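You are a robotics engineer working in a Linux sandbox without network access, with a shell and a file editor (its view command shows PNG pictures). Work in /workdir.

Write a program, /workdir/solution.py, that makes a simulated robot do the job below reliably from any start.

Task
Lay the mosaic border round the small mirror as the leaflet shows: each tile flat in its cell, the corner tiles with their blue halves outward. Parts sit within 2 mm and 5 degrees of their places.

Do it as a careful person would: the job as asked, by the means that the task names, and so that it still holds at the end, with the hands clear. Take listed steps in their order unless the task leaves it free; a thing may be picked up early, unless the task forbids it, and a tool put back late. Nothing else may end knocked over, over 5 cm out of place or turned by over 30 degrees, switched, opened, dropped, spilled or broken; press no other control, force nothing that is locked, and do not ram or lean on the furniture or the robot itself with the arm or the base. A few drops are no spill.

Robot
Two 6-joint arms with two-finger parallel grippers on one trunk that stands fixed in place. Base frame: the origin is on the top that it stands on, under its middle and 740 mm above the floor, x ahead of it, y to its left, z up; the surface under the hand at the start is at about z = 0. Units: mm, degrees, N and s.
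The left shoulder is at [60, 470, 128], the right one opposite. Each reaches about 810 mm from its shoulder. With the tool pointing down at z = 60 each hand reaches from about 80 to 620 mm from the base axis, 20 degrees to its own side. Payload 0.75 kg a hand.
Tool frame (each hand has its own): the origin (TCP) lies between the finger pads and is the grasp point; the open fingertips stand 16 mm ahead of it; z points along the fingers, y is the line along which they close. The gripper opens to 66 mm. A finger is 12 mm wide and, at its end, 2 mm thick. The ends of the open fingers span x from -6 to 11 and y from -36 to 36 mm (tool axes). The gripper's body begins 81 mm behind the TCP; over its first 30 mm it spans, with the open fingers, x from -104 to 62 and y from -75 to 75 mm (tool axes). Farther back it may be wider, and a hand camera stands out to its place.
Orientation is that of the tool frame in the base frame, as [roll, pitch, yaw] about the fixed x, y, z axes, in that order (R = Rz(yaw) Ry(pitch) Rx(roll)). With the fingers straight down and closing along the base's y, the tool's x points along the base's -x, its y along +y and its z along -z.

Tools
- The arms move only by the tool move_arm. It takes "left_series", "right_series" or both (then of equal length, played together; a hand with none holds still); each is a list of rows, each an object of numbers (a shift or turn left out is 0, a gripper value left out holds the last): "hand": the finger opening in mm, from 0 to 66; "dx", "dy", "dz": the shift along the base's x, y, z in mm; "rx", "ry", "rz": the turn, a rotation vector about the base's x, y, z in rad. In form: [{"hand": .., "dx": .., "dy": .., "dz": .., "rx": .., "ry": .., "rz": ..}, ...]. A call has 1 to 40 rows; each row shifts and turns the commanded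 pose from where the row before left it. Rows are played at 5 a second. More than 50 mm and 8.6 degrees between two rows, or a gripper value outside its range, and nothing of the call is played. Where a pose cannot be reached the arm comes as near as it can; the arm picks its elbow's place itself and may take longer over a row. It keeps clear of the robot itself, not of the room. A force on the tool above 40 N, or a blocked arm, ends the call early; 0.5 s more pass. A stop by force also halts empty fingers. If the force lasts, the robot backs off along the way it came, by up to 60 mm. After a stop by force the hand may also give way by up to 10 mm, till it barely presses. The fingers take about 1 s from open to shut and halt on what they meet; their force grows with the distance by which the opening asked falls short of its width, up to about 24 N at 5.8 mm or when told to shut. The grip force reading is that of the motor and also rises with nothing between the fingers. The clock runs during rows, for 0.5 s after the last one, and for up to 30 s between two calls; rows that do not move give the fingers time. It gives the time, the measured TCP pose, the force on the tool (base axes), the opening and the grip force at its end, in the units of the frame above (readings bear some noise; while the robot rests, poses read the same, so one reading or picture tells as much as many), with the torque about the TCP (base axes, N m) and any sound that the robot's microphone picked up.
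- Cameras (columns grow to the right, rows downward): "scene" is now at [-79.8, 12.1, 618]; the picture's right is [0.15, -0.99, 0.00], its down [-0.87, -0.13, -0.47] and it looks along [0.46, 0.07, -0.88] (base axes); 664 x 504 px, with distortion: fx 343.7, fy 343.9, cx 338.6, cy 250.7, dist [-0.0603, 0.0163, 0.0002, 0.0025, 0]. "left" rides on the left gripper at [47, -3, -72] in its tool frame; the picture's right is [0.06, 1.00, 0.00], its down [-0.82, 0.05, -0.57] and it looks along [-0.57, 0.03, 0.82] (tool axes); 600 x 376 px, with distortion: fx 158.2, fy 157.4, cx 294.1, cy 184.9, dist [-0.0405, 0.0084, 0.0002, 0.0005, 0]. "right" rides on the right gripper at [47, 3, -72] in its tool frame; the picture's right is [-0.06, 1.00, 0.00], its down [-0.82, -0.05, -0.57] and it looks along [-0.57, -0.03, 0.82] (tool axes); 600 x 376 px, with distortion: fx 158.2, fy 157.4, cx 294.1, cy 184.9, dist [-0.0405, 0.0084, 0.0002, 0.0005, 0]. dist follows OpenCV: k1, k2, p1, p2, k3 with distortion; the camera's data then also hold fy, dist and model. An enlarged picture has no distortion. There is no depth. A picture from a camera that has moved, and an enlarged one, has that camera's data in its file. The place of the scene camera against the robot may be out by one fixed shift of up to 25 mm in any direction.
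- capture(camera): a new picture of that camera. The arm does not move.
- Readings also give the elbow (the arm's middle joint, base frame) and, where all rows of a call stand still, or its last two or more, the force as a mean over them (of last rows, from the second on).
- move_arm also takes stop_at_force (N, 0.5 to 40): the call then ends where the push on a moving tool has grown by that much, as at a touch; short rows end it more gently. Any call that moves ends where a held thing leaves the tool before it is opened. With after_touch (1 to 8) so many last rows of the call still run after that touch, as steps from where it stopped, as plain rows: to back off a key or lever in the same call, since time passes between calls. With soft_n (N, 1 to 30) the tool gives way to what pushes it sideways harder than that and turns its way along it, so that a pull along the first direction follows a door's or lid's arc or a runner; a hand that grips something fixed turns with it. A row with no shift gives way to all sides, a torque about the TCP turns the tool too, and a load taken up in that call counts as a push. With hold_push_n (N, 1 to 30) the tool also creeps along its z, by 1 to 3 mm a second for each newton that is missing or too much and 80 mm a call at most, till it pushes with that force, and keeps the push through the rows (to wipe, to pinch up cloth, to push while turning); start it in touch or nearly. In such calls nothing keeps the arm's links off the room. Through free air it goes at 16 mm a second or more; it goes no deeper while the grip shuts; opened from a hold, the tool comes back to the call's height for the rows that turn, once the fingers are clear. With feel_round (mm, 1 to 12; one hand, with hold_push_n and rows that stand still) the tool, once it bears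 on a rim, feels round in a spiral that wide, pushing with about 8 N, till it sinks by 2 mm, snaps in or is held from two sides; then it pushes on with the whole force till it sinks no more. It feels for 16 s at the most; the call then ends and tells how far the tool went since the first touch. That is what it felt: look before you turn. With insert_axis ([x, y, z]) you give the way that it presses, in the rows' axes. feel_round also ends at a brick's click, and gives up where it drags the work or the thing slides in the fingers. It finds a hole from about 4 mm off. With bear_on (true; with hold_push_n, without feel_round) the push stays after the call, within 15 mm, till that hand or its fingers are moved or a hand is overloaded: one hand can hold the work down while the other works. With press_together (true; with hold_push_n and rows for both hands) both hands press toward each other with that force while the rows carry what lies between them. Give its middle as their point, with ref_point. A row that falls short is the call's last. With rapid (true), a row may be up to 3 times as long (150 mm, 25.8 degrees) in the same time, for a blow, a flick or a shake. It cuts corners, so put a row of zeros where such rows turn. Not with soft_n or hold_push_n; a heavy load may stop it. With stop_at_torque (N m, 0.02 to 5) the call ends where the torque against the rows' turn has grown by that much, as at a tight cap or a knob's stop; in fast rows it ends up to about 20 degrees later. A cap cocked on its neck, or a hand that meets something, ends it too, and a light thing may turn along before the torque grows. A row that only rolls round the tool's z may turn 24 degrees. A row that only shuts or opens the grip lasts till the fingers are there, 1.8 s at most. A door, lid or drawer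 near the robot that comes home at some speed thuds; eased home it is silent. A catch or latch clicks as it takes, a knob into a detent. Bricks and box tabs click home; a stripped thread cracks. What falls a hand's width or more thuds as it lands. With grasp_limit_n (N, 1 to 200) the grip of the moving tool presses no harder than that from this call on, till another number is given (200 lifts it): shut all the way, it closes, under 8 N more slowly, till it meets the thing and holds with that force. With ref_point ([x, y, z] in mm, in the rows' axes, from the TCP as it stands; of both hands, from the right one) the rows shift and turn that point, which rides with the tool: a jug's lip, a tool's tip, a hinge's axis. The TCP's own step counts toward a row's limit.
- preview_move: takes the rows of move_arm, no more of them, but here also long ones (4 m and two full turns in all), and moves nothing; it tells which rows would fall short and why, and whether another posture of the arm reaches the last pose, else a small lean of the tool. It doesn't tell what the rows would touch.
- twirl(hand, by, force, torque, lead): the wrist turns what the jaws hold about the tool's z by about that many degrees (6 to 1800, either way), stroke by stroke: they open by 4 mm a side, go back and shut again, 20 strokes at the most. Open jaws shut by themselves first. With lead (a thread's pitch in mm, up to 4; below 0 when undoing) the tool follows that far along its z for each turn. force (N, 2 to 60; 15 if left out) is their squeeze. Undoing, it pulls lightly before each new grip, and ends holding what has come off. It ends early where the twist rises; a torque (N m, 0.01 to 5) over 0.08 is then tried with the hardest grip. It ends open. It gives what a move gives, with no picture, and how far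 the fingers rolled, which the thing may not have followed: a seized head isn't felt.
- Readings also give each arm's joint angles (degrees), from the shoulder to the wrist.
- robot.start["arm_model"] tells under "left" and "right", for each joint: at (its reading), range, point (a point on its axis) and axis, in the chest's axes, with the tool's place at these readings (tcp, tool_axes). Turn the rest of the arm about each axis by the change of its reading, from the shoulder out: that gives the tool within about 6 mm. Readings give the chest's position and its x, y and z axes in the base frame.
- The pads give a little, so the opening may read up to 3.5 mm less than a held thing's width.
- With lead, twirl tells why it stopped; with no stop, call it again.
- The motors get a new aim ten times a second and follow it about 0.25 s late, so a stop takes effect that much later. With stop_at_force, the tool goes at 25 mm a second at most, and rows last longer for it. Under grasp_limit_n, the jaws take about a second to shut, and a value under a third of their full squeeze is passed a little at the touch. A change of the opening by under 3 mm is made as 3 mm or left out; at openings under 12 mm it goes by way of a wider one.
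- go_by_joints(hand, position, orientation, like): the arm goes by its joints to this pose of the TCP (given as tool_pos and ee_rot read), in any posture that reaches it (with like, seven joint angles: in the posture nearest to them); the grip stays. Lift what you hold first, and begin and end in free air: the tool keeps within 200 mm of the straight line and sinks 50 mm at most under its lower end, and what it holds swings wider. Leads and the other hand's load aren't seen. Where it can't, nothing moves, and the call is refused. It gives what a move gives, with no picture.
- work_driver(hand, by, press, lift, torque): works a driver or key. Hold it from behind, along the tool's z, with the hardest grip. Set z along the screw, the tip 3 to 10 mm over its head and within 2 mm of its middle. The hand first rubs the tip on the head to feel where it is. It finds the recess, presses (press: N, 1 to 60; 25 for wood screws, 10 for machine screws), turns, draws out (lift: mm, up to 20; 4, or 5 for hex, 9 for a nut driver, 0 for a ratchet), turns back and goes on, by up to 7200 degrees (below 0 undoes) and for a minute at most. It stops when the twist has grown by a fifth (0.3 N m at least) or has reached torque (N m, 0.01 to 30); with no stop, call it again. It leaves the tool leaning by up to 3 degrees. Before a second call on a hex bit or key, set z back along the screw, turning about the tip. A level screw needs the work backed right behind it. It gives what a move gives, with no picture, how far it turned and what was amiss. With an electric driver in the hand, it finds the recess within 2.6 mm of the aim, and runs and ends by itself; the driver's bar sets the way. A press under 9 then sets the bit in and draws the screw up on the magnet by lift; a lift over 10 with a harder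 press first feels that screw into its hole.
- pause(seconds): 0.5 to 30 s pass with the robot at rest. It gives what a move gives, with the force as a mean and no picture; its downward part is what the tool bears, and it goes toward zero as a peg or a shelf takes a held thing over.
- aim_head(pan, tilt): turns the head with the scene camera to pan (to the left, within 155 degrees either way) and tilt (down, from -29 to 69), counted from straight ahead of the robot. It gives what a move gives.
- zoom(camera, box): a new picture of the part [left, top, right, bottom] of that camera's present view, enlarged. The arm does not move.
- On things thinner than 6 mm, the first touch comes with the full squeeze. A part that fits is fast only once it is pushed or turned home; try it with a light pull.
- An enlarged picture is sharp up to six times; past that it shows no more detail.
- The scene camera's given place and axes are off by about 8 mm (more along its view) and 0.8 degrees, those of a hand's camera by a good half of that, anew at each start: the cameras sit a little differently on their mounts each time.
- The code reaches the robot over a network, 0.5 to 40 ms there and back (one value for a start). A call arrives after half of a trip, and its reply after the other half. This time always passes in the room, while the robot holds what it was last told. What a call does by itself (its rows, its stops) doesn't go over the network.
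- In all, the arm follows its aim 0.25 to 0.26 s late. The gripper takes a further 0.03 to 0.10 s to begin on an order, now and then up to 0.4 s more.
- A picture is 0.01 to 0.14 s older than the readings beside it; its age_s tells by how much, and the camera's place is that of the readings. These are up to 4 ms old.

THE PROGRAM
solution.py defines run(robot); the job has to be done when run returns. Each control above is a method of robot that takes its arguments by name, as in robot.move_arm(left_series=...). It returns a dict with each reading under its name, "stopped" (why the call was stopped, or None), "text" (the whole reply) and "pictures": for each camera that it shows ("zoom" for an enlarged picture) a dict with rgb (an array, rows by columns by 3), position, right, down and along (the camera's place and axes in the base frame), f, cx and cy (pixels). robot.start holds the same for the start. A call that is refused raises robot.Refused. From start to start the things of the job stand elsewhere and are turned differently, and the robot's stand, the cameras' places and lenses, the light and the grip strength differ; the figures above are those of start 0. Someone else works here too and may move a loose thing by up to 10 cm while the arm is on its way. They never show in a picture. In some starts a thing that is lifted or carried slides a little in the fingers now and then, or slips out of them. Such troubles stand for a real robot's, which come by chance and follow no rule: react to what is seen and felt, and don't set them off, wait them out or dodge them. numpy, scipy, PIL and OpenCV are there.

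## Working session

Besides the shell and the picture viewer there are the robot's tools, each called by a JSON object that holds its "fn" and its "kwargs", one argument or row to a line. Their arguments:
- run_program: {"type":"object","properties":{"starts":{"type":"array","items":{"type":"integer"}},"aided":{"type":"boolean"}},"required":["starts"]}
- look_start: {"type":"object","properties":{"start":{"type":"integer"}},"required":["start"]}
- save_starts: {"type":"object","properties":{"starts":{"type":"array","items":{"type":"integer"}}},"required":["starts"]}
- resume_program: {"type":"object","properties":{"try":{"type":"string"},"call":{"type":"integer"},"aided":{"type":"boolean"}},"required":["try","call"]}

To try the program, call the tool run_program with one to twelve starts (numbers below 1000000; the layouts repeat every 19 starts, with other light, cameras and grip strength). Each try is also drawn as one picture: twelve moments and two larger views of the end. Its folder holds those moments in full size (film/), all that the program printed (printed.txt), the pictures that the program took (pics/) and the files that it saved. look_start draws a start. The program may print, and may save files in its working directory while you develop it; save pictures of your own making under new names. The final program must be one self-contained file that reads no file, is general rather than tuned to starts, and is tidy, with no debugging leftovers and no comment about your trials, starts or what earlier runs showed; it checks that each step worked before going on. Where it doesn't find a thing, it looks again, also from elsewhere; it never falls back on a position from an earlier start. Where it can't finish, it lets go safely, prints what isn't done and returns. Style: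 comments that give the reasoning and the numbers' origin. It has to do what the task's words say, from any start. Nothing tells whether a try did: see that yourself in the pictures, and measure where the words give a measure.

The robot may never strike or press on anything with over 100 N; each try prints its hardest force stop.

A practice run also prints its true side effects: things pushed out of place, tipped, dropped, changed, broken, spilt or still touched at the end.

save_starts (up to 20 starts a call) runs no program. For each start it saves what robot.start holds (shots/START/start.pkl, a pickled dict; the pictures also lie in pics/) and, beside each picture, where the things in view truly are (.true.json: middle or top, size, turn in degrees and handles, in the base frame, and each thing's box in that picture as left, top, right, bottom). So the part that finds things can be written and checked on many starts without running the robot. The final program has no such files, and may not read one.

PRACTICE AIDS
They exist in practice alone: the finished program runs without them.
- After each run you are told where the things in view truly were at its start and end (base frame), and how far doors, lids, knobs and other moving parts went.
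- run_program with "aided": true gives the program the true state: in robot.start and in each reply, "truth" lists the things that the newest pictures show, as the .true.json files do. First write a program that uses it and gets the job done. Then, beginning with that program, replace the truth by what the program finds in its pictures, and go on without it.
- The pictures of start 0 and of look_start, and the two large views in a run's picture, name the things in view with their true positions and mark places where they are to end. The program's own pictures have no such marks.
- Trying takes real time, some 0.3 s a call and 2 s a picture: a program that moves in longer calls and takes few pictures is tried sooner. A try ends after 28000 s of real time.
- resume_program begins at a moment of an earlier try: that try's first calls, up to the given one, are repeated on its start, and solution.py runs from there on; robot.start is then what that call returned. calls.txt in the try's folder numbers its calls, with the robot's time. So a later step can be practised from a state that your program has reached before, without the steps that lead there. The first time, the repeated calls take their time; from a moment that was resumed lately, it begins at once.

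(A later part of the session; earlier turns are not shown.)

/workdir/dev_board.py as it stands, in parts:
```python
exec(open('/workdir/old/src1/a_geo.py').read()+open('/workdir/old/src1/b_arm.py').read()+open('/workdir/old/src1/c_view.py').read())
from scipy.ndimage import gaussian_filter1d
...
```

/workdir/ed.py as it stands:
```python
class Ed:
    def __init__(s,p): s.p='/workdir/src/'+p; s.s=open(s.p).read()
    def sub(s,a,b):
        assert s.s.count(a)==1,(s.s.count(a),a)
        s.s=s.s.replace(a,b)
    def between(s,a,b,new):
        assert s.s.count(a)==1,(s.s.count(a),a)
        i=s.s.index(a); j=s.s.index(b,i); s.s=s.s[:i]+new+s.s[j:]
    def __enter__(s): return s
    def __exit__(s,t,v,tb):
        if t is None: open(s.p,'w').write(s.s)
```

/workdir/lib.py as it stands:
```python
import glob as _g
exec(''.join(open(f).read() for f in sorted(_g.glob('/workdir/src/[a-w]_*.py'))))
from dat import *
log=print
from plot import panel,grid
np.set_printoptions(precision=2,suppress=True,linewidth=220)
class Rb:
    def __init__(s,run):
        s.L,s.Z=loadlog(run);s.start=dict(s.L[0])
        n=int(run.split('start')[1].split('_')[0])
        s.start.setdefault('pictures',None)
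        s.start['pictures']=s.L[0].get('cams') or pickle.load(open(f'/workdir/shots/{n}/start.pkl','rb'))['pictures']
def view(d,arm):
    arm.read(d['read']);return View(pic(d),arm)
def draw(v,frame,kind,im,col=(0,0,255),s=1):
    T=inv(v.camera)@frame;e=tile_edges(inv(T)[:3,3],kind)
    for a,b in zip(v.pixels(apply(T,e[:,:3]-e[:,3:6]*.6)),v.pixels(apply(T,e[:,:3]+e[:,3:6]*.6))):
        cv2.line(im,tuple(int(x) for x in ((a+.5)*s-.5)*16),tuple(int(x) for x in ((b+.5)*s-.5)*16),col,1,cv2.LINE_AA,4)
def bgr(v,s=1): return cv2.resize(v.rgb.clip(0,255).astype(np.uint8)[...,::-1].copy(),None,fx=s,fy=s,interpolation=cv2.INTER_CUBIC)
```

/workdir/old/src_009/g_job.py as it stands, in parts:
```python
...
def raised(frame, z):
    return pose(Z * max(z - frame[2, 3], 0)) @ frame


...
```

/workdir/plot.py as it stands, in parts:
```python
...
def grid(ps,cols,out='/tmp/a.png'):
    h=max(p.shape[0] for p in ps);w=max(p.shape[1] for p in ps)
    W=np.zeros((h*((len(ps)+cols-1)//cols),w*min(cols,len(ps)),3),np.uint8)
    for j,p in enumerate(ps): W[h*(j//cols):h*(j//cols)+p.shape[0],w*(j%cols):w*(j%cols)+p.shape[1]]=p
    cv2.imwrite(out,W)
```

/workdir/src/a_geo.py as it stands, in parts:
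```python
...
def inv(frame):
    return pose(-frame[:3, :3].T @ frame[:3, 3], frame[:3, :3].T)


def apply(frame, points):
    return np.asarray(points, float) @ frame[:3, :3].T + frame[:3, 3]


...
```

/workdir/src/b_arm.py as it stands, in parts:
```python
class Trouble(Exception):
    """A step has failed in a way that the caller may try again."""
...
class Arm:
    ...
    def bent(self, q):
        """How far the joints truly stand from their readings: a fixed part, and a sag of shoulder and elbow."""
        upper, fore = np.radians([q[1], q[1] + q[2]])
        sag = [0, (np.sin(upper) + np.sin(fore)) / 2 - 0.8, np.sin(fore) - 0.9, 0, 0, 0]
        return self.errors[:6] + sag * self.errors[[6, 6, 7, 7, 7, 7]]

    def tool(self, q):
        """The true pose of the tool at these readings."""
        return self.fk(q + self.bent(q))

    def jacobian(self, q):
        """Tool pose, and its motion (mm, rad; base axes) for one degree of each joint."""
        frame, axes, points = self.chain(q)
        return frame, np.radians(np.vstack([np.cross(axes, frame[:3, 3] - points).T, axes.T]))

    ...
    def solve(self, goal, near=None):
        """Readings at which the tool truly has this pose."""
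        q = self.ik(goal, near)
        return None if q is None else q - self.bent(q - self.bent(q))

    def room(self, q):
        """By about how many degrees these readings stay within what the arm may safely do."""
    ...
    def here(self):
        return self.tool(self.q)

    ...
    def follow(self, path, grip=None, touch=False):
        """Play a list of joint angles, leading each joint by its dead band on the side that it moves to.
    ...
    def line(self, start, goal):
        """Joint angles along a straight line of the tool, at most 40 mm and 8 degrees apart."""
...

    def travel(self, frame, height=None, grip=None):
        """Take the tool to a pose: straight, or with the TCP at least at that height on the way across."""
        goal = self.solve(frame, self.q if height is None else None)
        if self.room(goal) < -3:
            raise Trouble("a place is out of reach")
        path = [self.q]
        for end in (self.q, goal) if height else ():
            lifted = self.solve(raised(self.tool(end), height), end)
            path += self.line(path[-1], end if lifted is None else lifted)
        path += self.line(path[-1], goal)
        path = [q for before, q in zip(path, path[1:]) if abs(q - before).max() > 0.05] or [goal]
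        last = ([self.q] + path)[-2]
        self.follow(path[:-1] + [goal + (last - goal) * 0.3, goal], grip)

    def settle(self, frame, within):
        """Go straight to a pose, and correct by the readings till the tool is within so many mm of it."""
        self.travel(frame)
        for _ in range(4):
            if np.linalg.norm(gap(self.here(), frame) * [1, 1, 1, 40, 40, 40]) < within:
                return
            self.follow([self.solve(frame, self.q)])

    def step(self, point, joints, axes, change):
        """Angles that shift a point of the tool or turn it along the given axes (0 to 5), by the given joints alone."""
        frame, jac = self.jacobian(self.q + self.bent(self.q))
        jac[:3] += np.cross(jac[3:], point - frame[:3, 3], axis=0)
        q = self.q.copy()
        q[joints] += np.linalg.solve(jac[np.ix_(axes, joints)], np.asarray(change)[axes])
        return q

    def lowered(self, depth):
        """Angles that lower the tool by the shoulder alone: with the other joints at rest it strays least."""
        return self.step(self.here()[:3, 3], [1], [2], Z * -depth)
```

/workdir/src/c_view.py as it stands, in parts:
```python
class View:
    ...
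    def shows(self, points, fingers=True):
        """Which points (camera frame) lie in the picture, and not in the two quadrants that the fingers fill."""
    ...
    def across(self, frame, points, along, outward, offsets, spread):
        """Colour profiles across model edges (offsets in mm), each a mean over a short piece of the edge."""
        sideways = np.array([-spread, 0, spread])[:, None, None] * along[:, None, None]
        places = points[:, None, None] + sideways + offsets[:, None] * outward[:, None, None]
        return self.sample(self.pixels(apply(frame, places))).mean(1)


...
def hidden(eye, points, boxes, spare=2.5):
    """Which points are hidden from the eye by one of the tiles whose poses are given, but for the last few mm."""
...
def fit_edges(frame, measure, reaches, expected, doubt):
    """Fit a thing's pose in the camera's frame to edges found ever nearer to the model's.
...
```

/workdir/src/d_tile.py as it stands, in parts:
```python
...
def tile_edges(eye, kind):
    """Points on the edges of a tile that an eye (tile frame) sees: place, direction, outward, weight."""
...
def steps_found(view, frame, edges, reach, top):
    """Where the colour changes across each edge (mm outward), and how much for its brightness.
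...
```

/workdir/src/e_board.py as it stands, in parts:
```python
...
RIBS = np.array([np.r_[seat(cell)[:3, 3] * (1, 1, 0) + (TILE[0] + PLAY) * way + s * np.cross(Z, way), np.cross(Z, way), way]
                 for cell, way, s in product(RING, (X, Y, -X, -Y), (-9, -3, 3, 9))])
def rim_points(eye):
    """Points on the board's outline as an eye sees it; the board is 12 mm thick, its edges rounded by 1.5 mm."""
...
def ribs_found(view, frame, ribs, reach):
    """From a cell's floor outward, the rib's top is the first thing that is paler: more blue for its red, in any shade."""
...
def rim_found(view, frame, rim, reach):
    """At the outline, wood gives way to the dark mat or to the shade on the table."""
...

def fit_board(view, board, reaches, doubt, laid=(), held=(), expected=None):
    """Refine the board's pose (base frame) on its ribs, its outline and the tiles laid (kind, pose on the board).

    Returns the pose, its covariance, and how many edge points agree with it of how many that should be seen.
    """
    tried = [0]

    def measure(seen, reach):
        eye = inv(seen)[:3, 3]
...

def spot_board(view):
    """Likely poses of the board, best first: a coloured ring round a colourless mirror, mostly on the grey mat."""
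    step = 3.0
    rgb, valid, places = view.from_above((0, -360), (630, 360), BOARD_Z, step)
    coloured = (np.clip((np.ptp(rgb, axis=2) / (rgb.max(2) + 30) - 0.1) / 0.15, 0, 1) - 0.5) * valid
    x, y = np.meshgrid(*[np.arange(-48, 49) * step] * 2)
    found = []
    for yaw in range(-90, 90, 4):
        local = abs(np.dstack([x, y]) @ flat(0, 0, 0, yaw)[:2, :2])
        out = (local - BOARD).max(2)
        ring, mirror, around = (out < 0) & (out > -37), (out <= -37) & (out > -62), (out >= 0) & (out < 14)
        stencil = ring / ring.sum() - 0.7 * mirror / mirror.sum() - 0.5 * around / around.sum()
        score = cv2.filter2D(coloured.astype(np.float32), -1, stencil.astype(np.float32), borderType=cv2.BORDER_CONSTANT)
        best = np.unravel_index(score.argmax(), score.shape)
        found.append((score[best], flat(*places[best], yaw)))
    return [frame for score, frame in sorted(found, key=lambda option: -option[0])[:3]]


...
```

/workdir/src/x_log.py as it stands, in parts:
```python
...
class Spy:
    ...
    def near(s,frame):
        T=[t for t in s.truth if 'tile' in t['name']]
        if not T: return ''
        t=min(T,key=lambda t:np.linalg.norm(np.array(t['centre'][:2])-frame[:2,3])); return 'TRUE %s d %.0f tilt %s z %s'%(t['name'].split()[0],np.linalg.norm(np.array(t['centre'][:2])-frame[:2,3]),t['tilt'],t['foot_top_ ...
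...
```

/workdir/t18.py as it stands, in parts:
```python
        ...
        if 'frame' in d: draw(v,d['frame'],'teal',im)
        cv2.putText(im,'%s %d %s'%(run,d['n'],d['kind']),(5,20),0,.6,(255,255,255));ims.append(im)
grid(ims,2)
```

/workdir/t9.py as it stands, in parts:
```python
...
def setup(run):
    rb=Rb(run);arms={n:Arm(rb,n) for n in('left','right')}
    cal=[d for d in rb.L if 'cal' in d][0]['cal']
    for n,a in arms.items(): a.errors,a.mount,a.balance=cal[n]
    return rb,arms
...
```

```bash
cd /workdir && grep -vE "loose|held|again|   low|   lie|plan" runs/016_start10/dbg.txt | sed -n '/call 1013/,$p' | awk '/board change/{ if ($0 !~ /z -?[2-9]\./) next } {print}' | cut -c1-150 | head -150
```

```text
blue [246.18 -72.62  26.73] call 1013
   tile blue [245.81 -72.51  29.25] yaw 9.0 tilt 12.4 borne 0.89 sure 1.00 TRUE blue d 8 tilt 5 z [22.0, 36.0]
   tile blue [245.42 -72.11  27.96] yaw 7.5 tilt 8.6 borne 0.95 sure 1.00 TRUE blue d 8 tilt 5 z [22.0, 36.0]
   gripped 26.9 off [ 0.57 -0.21 -0.2 ]
  set down at [ 279.   -141.     15.15] 0.0
blue [ 236.93 -188.87   14.45] call 1029
   tile blue [ 237.81 -188.32   13.65] yaw 49.5 tilt 0.1 borne 0.86 sure 1.00 TRUE blue d 52 tilt 0 z [10.0, 21.0]
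   gripped 26.9 off [-0.78  0.11  0.92]
  lay (3, 0) 1
   down [ 0.41 -1.17  2.26 -0.96 -0.71 -1.23] out 1.55 top 2.67 push 1.5
   down [ 0.82 -0.31  0.91 -0.53 -0.58 -0.16] out 0.91 top 1.19 push 0.6
   down [ 1.29 -0.65  1.01 -0.62 -0.43  0.17] out 1.37 top 1.26 push -1.6
   down [ 0.99 -0.24  2.58 -0.24  0.44 -0.28] out 1.02 top 2.74 push 1.3
   down [ 1.14 -0.38  2.77  0.    0.59 -0.01] out 1.09 top 2.91 push 0.9
   down [ 0.86 -0.74  0.92 -0.57  0.18 -1.16] out 1.12 top 1.10 push 1.8
   down [-0.8  -0.62  2.47  0.29  0.04 -0.12] out 0.83 top 2.55 push 1.3
   check (3, 0) [-2.06 -0.61  1.53] yaw 0.1 tilt 5.2 True True TRUE teal d 26 tilt 0 z [22.0, 33.0]
   check (3, 0) [-1.94 -1.01  0.84] yaw 1.0 tilt 5.5 True True TRUE teal d 25 tilt 0 z [22.0, 33.0]
   PERCHED (3, 0) TRUE teal d 24 tilt 0 z [22.0, 33.0]
blue [245.67 -73.24  26.04] call 1135
   tile blue [243.34 -74.07  26.84] yaw 10.1 tilt 15.5 borne 0.78 sure 0.97 TRUE teal d 26 tilt 0 z [22.0, 33.0]
   tile blue [243.65 -73.43  28.2 ] yaw 7.6 tilt 8.9 borne 0.85 sure 1.00 TRUE teal d 26 tilt 0 z [22.0, 33.0]
   gripped 26.9 off [ 0.51 -0.54  1.68]
  set down at [ 342.   -132.     14.36] 0.0
blue [ 341.56 -134.85   14.36] call 1150
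   tile blue [ 337.33 -134.62    8.56] yaw 1.0 tilt 12.1 borne 0.81 sure 0.77 TRUE blue d 71 tilt 0 z [10.0, 21.0]
   tile blue [ 340.29 -134.63   14.13] yaw 0.0 tilt 0.7 borne 0.95 sure 1.00 TRUE blue d 74 tilt 0 z [10.0, 21.0]
   tile blue [ 340.11 -136.62    8.76] yaw 89.2 tilt 7.1 borne 0.89 sure 1.00 TRUE blue d 74 tilt 0 z [10.0, 21.0]
   gripped 26.9 off [-0.29  0.14  0.71]
  lay (3, 0) 2
   down [-0.78 -0.37 -0.11 -0.53  0.11 -0.89] out 1.01 top 0.04 push -0.7
   down [-0.82 -0.27  0.31 -0.61  0.35 -1.01] out 1.09 top 0.54 push -1.0
   down [-0.85 -0.31  0.33 -0.54  0.37 -0.82] out 1.08 top 0.56 push 0.0
   down [-0.81 -0.1   0.2  -0.4   0.48 -0.97] out 1.09 top 0.41 push -1.0
   down [-0.18  0.23  0.32 -0.33  0.46 -0.41] out 0.32 top 0.52 push -0.4
   check (3, 0) [-1.23  0.19  1.03] yaw -0.5 tilt 5.0 True True TRUE teal d 24 tilt 0 z [22.0, 33.0]
   check (3, 0) [-0.93  0.18  0.61] yaw -0.2 tilt 5.6 True True TRUE teal d 25 tilt 0 z [22.0, 33.0]
   PERCHED (3, 0) TRUE teal d 24 tilt 0 z [22.0, 33.0]
blue [244.65 -73.93  26.44] call 1251
   tile blue [242.99 -72.97  26.82] yaw 7.7 tilt 0.8 borne 0.84 sure 1.00 TRUE teal d 25 tilt 0 z [22.0, 33.0]
   gripped 27.3 off [0.66 0.07 0.24]
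  lay (3, 0) 0
   down [-0.29  0.27  0.01 -0.39 -0.06 -0.84] out 0.49 top 0.12 push 0.6
   check (3, 0) [-2.29 -0.09  1.29] yaw -0.4 tilt 5.1 True True TRUE teal d 25 tilt 0 z [22.0, 33.0]
   check (3, 0) [-2.37 -0.27  0.89] yaw 0.3 tilt 5.2 True True TRUE teal d 25 tilt 0 z [22.0, 33.0]
   PERCHED (3, 0) TRUE teal d 23 tilt 0 z [22.0, 33.0]
blue [245.48 -73.56  25.91] call 1284
   tile blue [242.48 -73.4   26.42] yaw 8.8 tilt 13.7 borne 0.77 sure 0.92 TRUE teal d 26 tilt 0 z [22.0, 33.0]
   tile blue [245.31 -74.16  22.79] yaw 7.9 tilt 1.7 borne 0.64 sure 1.00 TRUE teal d 23 tilt 0 z [22.0, 33.0]
   tile blue [241.85 -72.97  25.68] yaw 6.7 tilt 8.0 borne 0.76 sure 0.97 TRUE teal d 26 tilt 0 z [22.0, 33.0]
   gripped 26.9 off [ 0.01 -0.61  0.15]
  lay (3, 0) 2
   down [-0.93 -0.22  0.73 -0.48 -1.29 -0.87] out 1.02 top 1.16 push -0.9
   down [-1.48 -0.27  1.15 -0.52 -1.11 -0.59] out 1.51 top 1.55 push 0.5
   down [-1.32 -0.36  1.25 -0.73 -1.04 -0.6 ] out 1.36 top 1.68 push -2.5
   down [-0.74 -0.19  0.82 -0.88  0.01 -0.48] out 0.85 top 1.04 push 0.2
   down [-0.35 -0.49  0.91 -0.56  0.78 -0.1 ] out 0.57 top 1.24 push -1.0
   check (3, 0) [-0.93 -0.37  1.42] yaw 0.1 tilt 5.1 True True TRUE teal d 24 tilt 0 z [22.0, 33.0]
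   check (3, 0) [-0.46 -0.88  0.1 ] yaw 0.9 tilt 5.7 True True TRUE teal d 25 tilt 0 z [22.0, 33.0]
   PERCHED (3, 0) TRUE teal d 24 tilt 0 z [22.0, 33.0]
blue [244.2  -73.31  27.1 ] call 1373
   tile blue [244.07 -73.61  27.84] yaw 7.9 tilt 8.9 borne 0.92 sure 1.00 TRUE teal d 24 tilt 0 z [22.0, 33.0]
   gripped 26.9 off [ 0.41 -0.05  1.64]
  lay (3, 0) 2
   down [ 0.64  0.09  2.88 -0.59 -0.3  -0.27] out 0.74 top 3.10 push -1.3
   board change [-4.44  1.23  5.71] [-0.66 -0.39  0.4 ] z 5.0 49 77
   board [220.01 -14.04  22.93] 8.0 5.1 (154, 189)
   check (3, 0) [-0.39 -0.93 -0.72] yaw -0.1 tilt 0.6 False True TRUE teal d 24 tilt 5 z [25.0, 39.0]
   LAID (3, 0) TRUE teal d 24 tilt 5 z [25.0, 39.0]
blue [429.71  89.06  14.45] call 1405
   tile blue [429.83  89.39  12.98] yaw 50.9 tilt 0.3 borne 0.81 sure 1.00 TRUE blue d 7 tilt 0 z [10.0, 21.0]
   gripped 26.9 off [ 0.25  1.68 -1.92]
  lay (2, 4) 2
   down [-0.2   0.14 -0.37 -0.29  0.22 -0.04] out 0.23 top -0.25 push 0.9
   check (2, 4) [-1.32  0.48  0.84] yaw 0.4 tilt 3.7 True True TRUE blue d 8 tilt 1 z [21.0, 32.0]
   check (2, 4) [-0.23  0.15 -1.16] yaw 0.6 tilt 4.8 True True TRUE blue d 9 tilt 1 z [21.0, 32.0]
   PERCHED (2, 4) TRUE blue d 10 tilt 1 z [21.0, 32.0]
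blue [196.24  45.33  24.84] call 1448
   tile blue [194.91  45.3   24.31] yaw 8.8 tilt 0.9 borne 0.82 sure 1.00 TRUE blue d 8 tilt 1 z [21.0, 32.0]
   gripped 26.9 off [0.36 0.75 1.03]
  lay (2, 4) 0
   down [ 0.41 -0.25  0.42  0.37  1.23 -0.33] out 0.38 top 0.81 push -0.9
   check (2, 4) [ 0.58 -0.08  0.01] yaw 0.7 tilt 0.3 True True TRUE blue d 6 tilt 5 z [18.0, 32.0]
   LAID (2, 4) TRUE blue d 6 tilt 5 z [18.0, 32.0]
blue [258.49 186.85  14.45] call 1472
   tile blue [257.48 187.15  12.38] yaw 6.4 tilt 0.7 borne 0.90 sure 1.00 TRUE blue d 6 tilt 0 z [10.0, 21.0]
   gripped 26.9 off [-0.06 -0.35  0.82]
  lay (5, 2) 1
   down [-1.28  0.62  0.38  1.04 -0.22  0.48] out 1.37 top 0.69 push 0.2
   down [-0.55 -0.36 -0.41  0.38  0.33 -0.46] out 0.70 top -0.24 push -2.3
   board [220.63 -13.14  22.76] 7.9 0.2 (152, 199)
   check (5, 2) [-0.01  0.26 -0.75] yaw 0.3 tilt 0.5 True True TRUE blue d 8 tilt 0 z [22.0, 33.0]
   LAID (5, 2) TRUE blue d 8 tilt 0 z [22.0, 33.0]
blue [ 276.09 -142.97   15.15] call 1526
   tile blue [ 273.98 -142.48   13.19] yaw 1.0 tilt 6.3 borne 0.80 sure 1.00 TRUE blue d 7 tilt 0 z [10.0, 21.0]
   gripped 26.9 off [-0.41  0.62  1.44]
  lay (0, 2) 0
   down [ 0.14 -0.3  -0.77 -0.98  0.02  0.28] out 0.47 top -0.53 push -0.6
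   board [220.02 -13.08  22.62] 8.0 5.3 (158, 189)
   check (0, 2) [ 0.41 -1.33  1.48] yaw 1.7 tilt 4.9 True True TRUE blue d 6 tilt 8 z [13.0, 30.0]
   PERCHED (0, 2) TRUE blue d 7 tilt 8 z [13.0, 30.0]
blue [142.79 -24.1   19.77] call 1566
   tile blue [144.5  -27.05  18.8 ] yaw 8.9 tilt 12.1 borne 0.82 sure 0.84 TRUE blue d 8 tilt 8 z [13.0, 30.0]
TROUBLE something is under the hand call 1576
blue [146.44 -29.5   13.59] call 1578
   tile blue [143.76 -27.1   19.6 ] yaw 7.7 tilt 1.4 borne 0.79 sure 0.97 TRUE blue d 7 tilt 8 z [13.0, 30.0]
   gripped 26.9 off [ 1.83  1.1  -2.93]
  set down at [ 135.   -159.      4.48] 0.0
blue [ 133.82 -162.38    4.48] call 1595
   tile blue [ 133.31 -161.65    3.45] yaw 1.1 tilt 0.8 borne 0.95 sure 1.00 TRUE blue d 7 tilt 0 z [0.0, 11.0]
   gripped 26.9 off [ 0.17 -0.35 -0.25]
  lay (0, 2) 3
TROUBLE the board isn't where it was call 1608
   board [220.17 -13.72  22.83] 8.7 0.5 (102, 159)
   board [220.18 -13.73  22.83] 8.7 0.5 (102, 159)
   board [220.1  -14.17  22.4 ] 8.7 0.5 (122, 172)
  set down at [ 135.  -159.     3.9] 0.0
   board [220.65 -13.79  22.91] 8.7 0.4 (138, 193)
blue [ 132.77 -162.67   13.91] call 1647
   tile blue [ 130.31 -160.13    0.14] yaw 1.1 tilt 8.0 borne 0.90 sure 1.00 TRUE blue d 7 tilt 0 z [0.0, 11.0]
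   gripped 26.9 off [-0.51 -0.19 -0.35]
  lay (0, 2) 2
TROUBLE the board isn't where it was call 1676
   board [220.   -13.63  23.12] 8.8 0.5 (101, 160)
   board [220.   -13.63  23.12] 8.8 0.5 (100, 160)
   board [220.2  -14.56  22.4 ] 8.6 0.4 (121, 169)
  set down at [ 180.  -159.     3.9] 0.0
   board [220.33 -13.94  22.93] 8.7 0.4 (141, 194)
blue [ 176.92 -160.76   13.93] call 1702
   tile blue [ 177.17 -159.46    3.15] yaw 0.2 tilt 0.7 borne 0.94 sure 1.00 TRUE blue d 7 tilt 0 z [0.0, 11.0]
   gripped 26.9 off [-0.07 -0.6  -0.31]
  lay (0, 2) 2
TROUBLE the board isn't where it was call 1724
   board [219.79 -13.6   22.85] 8.8 0.6 (101, 159)
   board [219.79 -13.6   22.85] 8.8 0.6 (101, 159)
   board [220.46 -14.41  22.28] 8.7 0.3 (124, 171)
  set down at [ 135.   -159.      3.78] 0.0
   board [220.62 -13.79  22.77] 8.7 0.3 (140, 195)
blue [ 132.37 -162.86   13.77] call 1763
   tile blue [ 131.47 -160.66    3.33] yaw 0.2 tilt 0.6 borne 0.92 sure 1.00 TRUE blue d 8 tilt 0 z [0.0, 11.0]
   gripped 26.9 off [ 0.13 -0.38  0.17]
  lay (0, 2) 1
TROUBLE the board isn't where it was call 1778
   board [220.16 -13.69  22.87] 8.8 0.5 (103, 161)
   board [220.16 -13.69  22.87] 8.8 0.5 (103, 161)
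   board [220.34 -14.14  22.23] 8.7 0.4 (123, 172)
  set down at [ 180.   -159.      3.73] 0.0
   board [220.31 -13.91  22.76] 8.8 0.4 (142, 195)
blue [ 177.91 -161.86   13.76] call 1804
   tile blue [ 178.41 -160.53    3.45] yaw -1.5 tilt 0.6 borne 0.93 sure 1.00 TRUE blue d 8 tilt 0 z [0.0, 11.0]
```

```bash
cd /workdir && ls runs/016_start10 runs/016_start10/film; grep -n "   board \[" runs/016_start10/dbg.txt | cut -c1-100 | awk '{print $1,$(NF-3),$(NF-2)}' | tr '\n' ';'
```

```text
runs/016_start10:
calls.txt
dbg.txt
film
film.png
log.pkl
pics
printed.txt
solution.py

runs/016_start10/film:
00_0s.png
01_53s.png
02_107s.png
03_226s.png
04_356s.png
05_550s.png
06_754s.png
07_929s.png
08_1146s.png
09_1574s.png
10_1940s.png
11_2335s.png
2: 13.5 4.8;3: 13.8 1.5;4: 10.3 0.5;5: 9.8 0.3;6: 9.8 0.5;7: 9.6 0.5;9: 9.2 2.6;10: 9.3 0.8;11: 9.0 0.3;12: 9.1 0.4;13: 8.9 0.4;14: 8.7 0.3;18: 8.7 0.3;107: 8.7 0.2;109: 8.6 0.2;149: 8.7 0.2;151: 8.6 0.2;187: 8.7 0.2;189: 8.7 0.2;225: 8.7 0.2;227: 8.7 0.2;286: 8.7 0.4;537: 8.7 5.2;592: 8.7 0.2;1015: 8.0 5.1;1103: 7.9 0.2;1132: 8.0 5.3;1161: 8.7 0.5;1162: 8.7 0.5;1163: 8.7 0.5;1165: 8.7 0.4;1190: 8.8 0.5;1191: 8.8 0.5;1192: 8.6 0.4;1194: 8.7 0.4;1213: 8.8 0.6;1214: 8.8 0.6;1215: 8.7 0.3;1217: 8.7 0.3;1233: 8.8 0.5;1234: 8.8 0.5;1235: 8.7 0.4;1237: 8.8 0.4;1253: 8.8 0.5;1254: 8.8 0.5;1255: 8.6 0.4;1257: 8.8 0.4;1273: 8.8 0.4;1274: 8.8 0.4;1275: 8.7 0.4;1276: 8.7 0.4;1277: 8.8 0.5;1279: 8.7 0.4;1305: 8.9 5.1;1334: 8.8 0.1;1365: 8.7 5.3;1372: 8.8 5.1;1391: 8.7 5.1;
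```

```bash
cd /workdir && python3 - <<'E'
from t9 import *
ims=[]
for run,ns in (('016_start18',(397,401)),('016_start10',(448,452)),('016_start1',(484,)),('016_start5',(330,363,594)),('016_start7',(107,150,659,873))):
    rb,arms=setup(run)
    for n in ns:
        d=[d for d in rb.Z if d['n']<=n][-1]
        v=view(d,arms[d['hand']]);im=bgr(v)
        if 'frame' in d: draw(v,d['frame'],'teal',im)
        cv2.putText(im,'%s %d %s'%(run,d['n'],d['kind']),(5,20),0,.6,(255,255,255));ims.append(cv2.resize(im,None,fx=.75,fy=.75,interpolation=cv2.INTER_AREA))
grid(ims,4)
E
```

```text
(no output)
```

View /tmp/a.png

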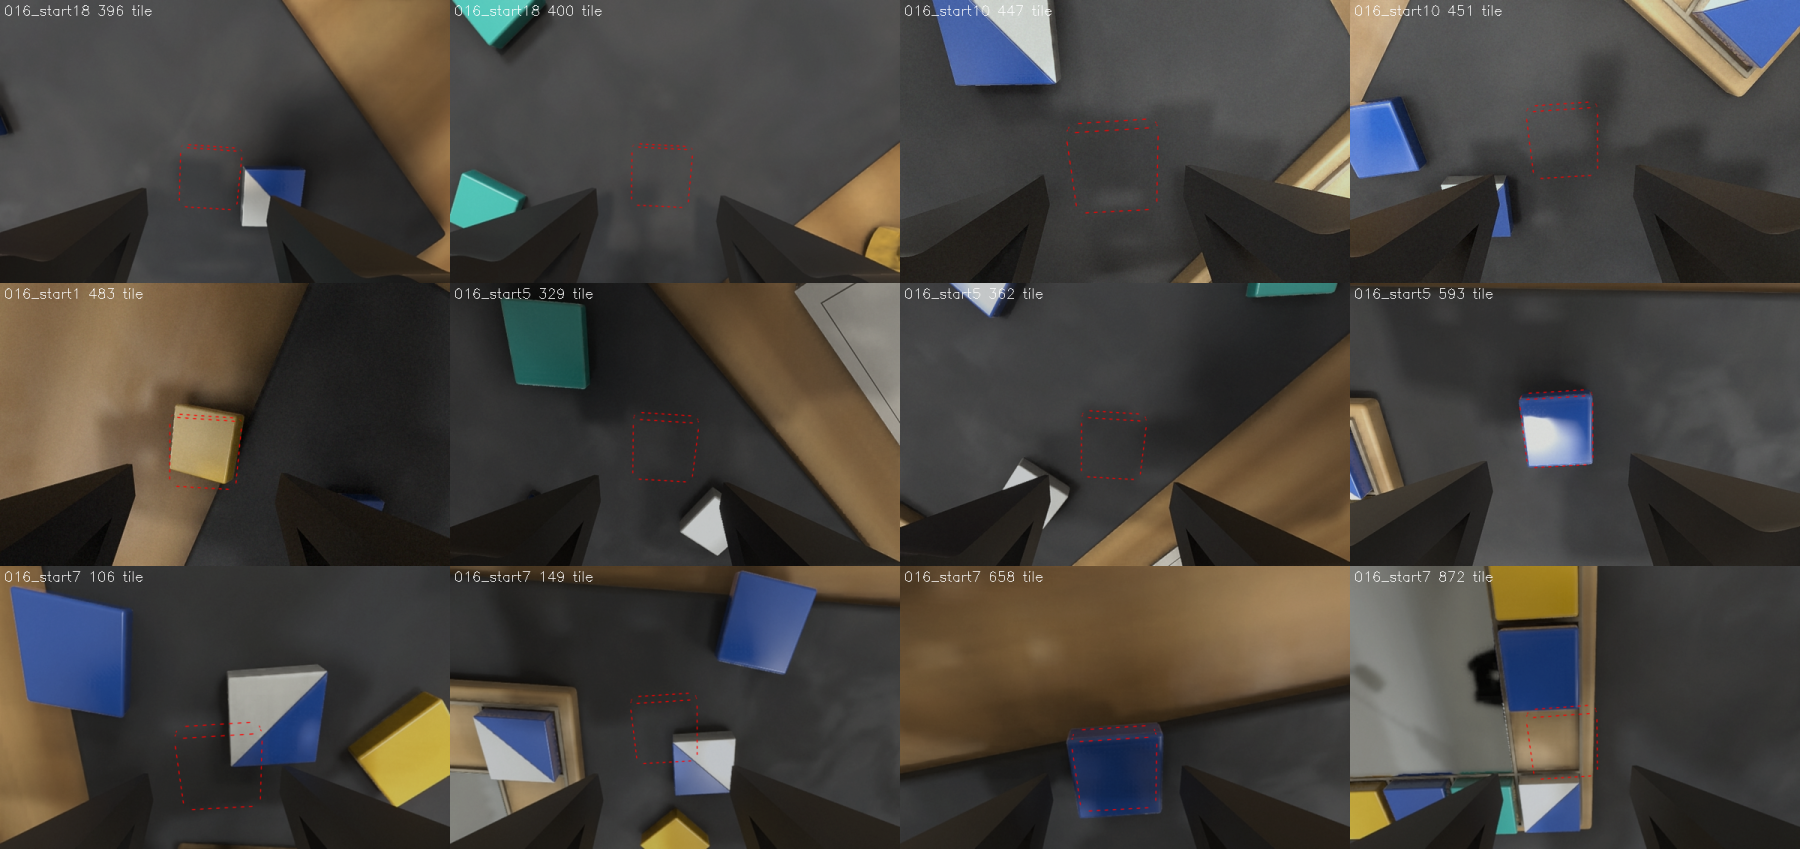

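```bash
cd /workdir && for r in 016_start1 016_start5 016_start7 016_start12 016_start18 016_start10 015_start3; do grep "board change" runs/$r/dbg.txt | sed 's/.* z //' | python3 -c "
import sys,numpy as np
a=np.array([[float(x) for x in l.split()] for l in sys.stdin]);print('$r',np.percentile(a[:,0],[0,1,5,50,95,99,100]).round(1),np.percentile(a[:,1]/a[:,2],[0,1,5,50]).round(2),a[:,1].min())"; done
python3 - <<'E'
from ed import Ed
with Ed('b_arm.py') as e:
    e.between('    def travel(self','    def settle(','''    def lifted(self, q, z):
        """Angles that put the tool over the same place, at z or higher. At the end of its reach the shoulder alone lifts."""
        up = self.solve(raised(self.tool(q), z), q)
        return up if self.room(up) > -3 else self.lowered(min(self.tool(q)[2, 3] - z, 0), q)

    def go(self, stations, grip=None):
        """Go in straight lines through a list of joint angles, slowing down before the last."""
        path, goal = [self.q], stations[-1]
        for station in stations:
            path += self.line(path[-1], station)
        path = [q for before, q in zip(path, path[1:]) if abs(q - before).max() > 0.05] or [goal]
        last = ([self.q] + path)[-2]
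        self.follow(path[:-1] + [goal + (last - goal) * 0.3, goal], grip)

    def rise(self, z):
        self.go([self.lifted(self.q, z)])

    def travel(self, frame, height=None, grip=None):
        """Take the tool to a pose: straight, or with the TCP at least at that height on the way across."""
        goal = self.solve(frame, None if height else self.q)
        if self.room(goal) < -3:
            raise Trouble("a place is out of reach")
        self.go([self.lifted(self.q, height), self.lifted(goal, height), goal] if height else [goal], grip)

''')
    e.between('    def step(self','    def lowered','''    def step(self, q, point, joints, axes, change):
        """Angles that shift a point of the tool or turn it along the given axes (0 to 5), by the given joints alone."""
        frame, jac = self.jacobian(q + self.bent(q))
        jac[:3] += np.cross(jac[3:], point - frame[:3, 3], axis=0)
        q = q.copy()
        q[joints] += np.linalg.solve(jac[np.ix_(axes, joints)], np.asarray(change)[axes])
        return q

''')
    e.sub('''    def lowered(self, depth):''','''    def lowered(self, depth, q=None):''')
    e.sub('''        return self.step(self.here()[:3, 3], [1], [2], Z * -depth)''','''        q = self.q if q is None else q
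        return self.step(q, self.tool(q)[:3, 3], [1], [2], Z * -depth)''')
with Ed('e_board.py') as e:
    e.between('def fit_board(','def spot_board','''def fit_board(view, board, reaches, doubt, marks=(), boxes=(), expected=None):
    """Refine the board's pose (base frame) on its ribs, its outline and the upper edges of laid tiles.

    marks are those tiles (kind, pose on the board); boxes are the poses (base frame) of all tiles that block the view.
    Returns the pose, its covariance, and how many edge points agree with it of how many that should be seen.
    """
    boxes, back, tally = [inv(board) @ frame for frame in boxes], inv(view.camera), {}

    def measure(seen, reach):
        eye = inv(seen)[:3, 3]
        tops = [np.zeros((0, 10))]
        # A tile's edge is 3 mm from its neighbour's, so it is of use only when the fit is already near.
        for kind, frame in marks if reach < 2 else ():
            edges = tile_edges(apply(inv(frame), eye), kind)[::2]
            edges = edges[edges[:, 9] == 1]
            tops.append(np.c_[apply(frame, edges[:, :3]), edges[:, 3:6] @ frame[:3, :3].T,
                              edges[:, 6:9] @ frame[:3, :3].T, edges[:, 9]])
        rows, tried = [np.zeros((0, 10))], 0
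        for feature, edges in (("rib", RIBS), ("rim", rim_points(eye)), ("top", np.vstack(tops))):
            keep = view.shows(apply(seen, edges[:, :3]))
            for shift in (-3, 0.3) if feature == "rib" else (0,):
                keep &= ~hidden(eye, edges[:, :3] + shift * edges[:, 6:9], boxes, 2.5 * (feature == "top"))
            edges = edges[keep]
            if len(edges) == 0:
                continue
            pixel = apply(seen, edges[:, :3])[:, 2] / view.f
            if feature == "rib":
                (place, good), error = ribs_found(view, seen, edges, reach), np.hypot(0.08, 0.2 * pixel)
            elif feature == "rim":
                (place, good), error = rim_found(view, seen, edges, reach), np.hypot(0.2, 0.3 * pixel) / edges[:, 9]
            else:
                place, height, _ = steps_found(view, seen, edges, reach, True)
                good, error = height > 0.06, np.hypot(0.35, 0.3 * pixel)
            rows.append(np.c_[edges[:, :6], edges[:, :3] + place[:, None] * edges[:, 6:9], error][good])
            # Where the board overhangs the mat, its outline is wood on wood and may well be missed.
            tried += good.sum() + (~good).sum() * (0.3 if feature == "rim" else 1)
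        rows = np.vstack(rows)
        tally.update(tried=round(tried), allowed=np.clip(2 * rows[:, 9], 0.5, 0.8))
        return rows

    seen, spread, misfit = fit_edges(back @ board, measure, reaches, back @ (board if expected is None else expected), doubt)
    return view.camera @ seen, spread, int((abs(misfit) < tally["allowed"]).sum()), tally["tried"]


''')
E
grep -n "fit_board\|arm.step\|raised(" src/g_job.py
```

```text
016_start1 [-1.3 -1.1 -0.8 -0.3  0.3  0.6  1.1] [0.88 0.9  0.94 1.  ] 11.0
016_start5 [-2.5 -2.2 -1.8 -0.7  0.6  0.9  1.1] [0.74 0.86 0.91 1.  ] 11.0
016_start7 [-1.3 -1.2 -1.  -0.3  0.3  0.4  0.6] [0.59 0.72 0.88 1.  ] 14.0
016_start12 [-1.1 -1.1 -0.9 -0.2  0.3  0.5  0.6] [0.88 0.92 0.95 1.  ] 17.0
016_start18 [-1.4 -1.3 -1.1 -0.6 -0.   0.5  0.7] [0.46 0.48 0.58 0.78] 10.0
016_start10 [-5.5 -1.6 -1.2 -0.4  0.5  1.2  5. ] [0.21 0.46 0.67 0.93] 7.0
015_start3 [-1.3 -1.  -0.9 -0.2  0.4  0.9  1.5] [0.85 0.86 0.93 1.  ] 11.0
108:        fits = [fit_board(view, guess, (10, 7, 4, 1.8, 1), (12, 12, 10, 4, 4, 5), self.in_cells()) for guess in guesses]
134:        board, _, agree, tried = fit_board(view, self.board, reaches, doubt, self.in_cells(), held, expected)
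170:                self.board = max((fit_board(view, guess, (12, 8, 4, 2), (15, 15, 15, 5, 5, 5))
325:            room = min(room, arm.room(arm.solve(raised(tool, CARRY), q)) + 1)
413:            arm.travel(raised(tile.frame @ grasp, max(CARRY, tile.frame[2, 3] + 55)), CARRY, GAPE)
432:        arm.travel(raised(arm.here(), CARRY))
504:            q = arm.step(tile[:3, 3], [3, 4, 5], [0, 1, 5], off)
588:        arm.travel(raised(arm.here(), CARRY + 10))
```

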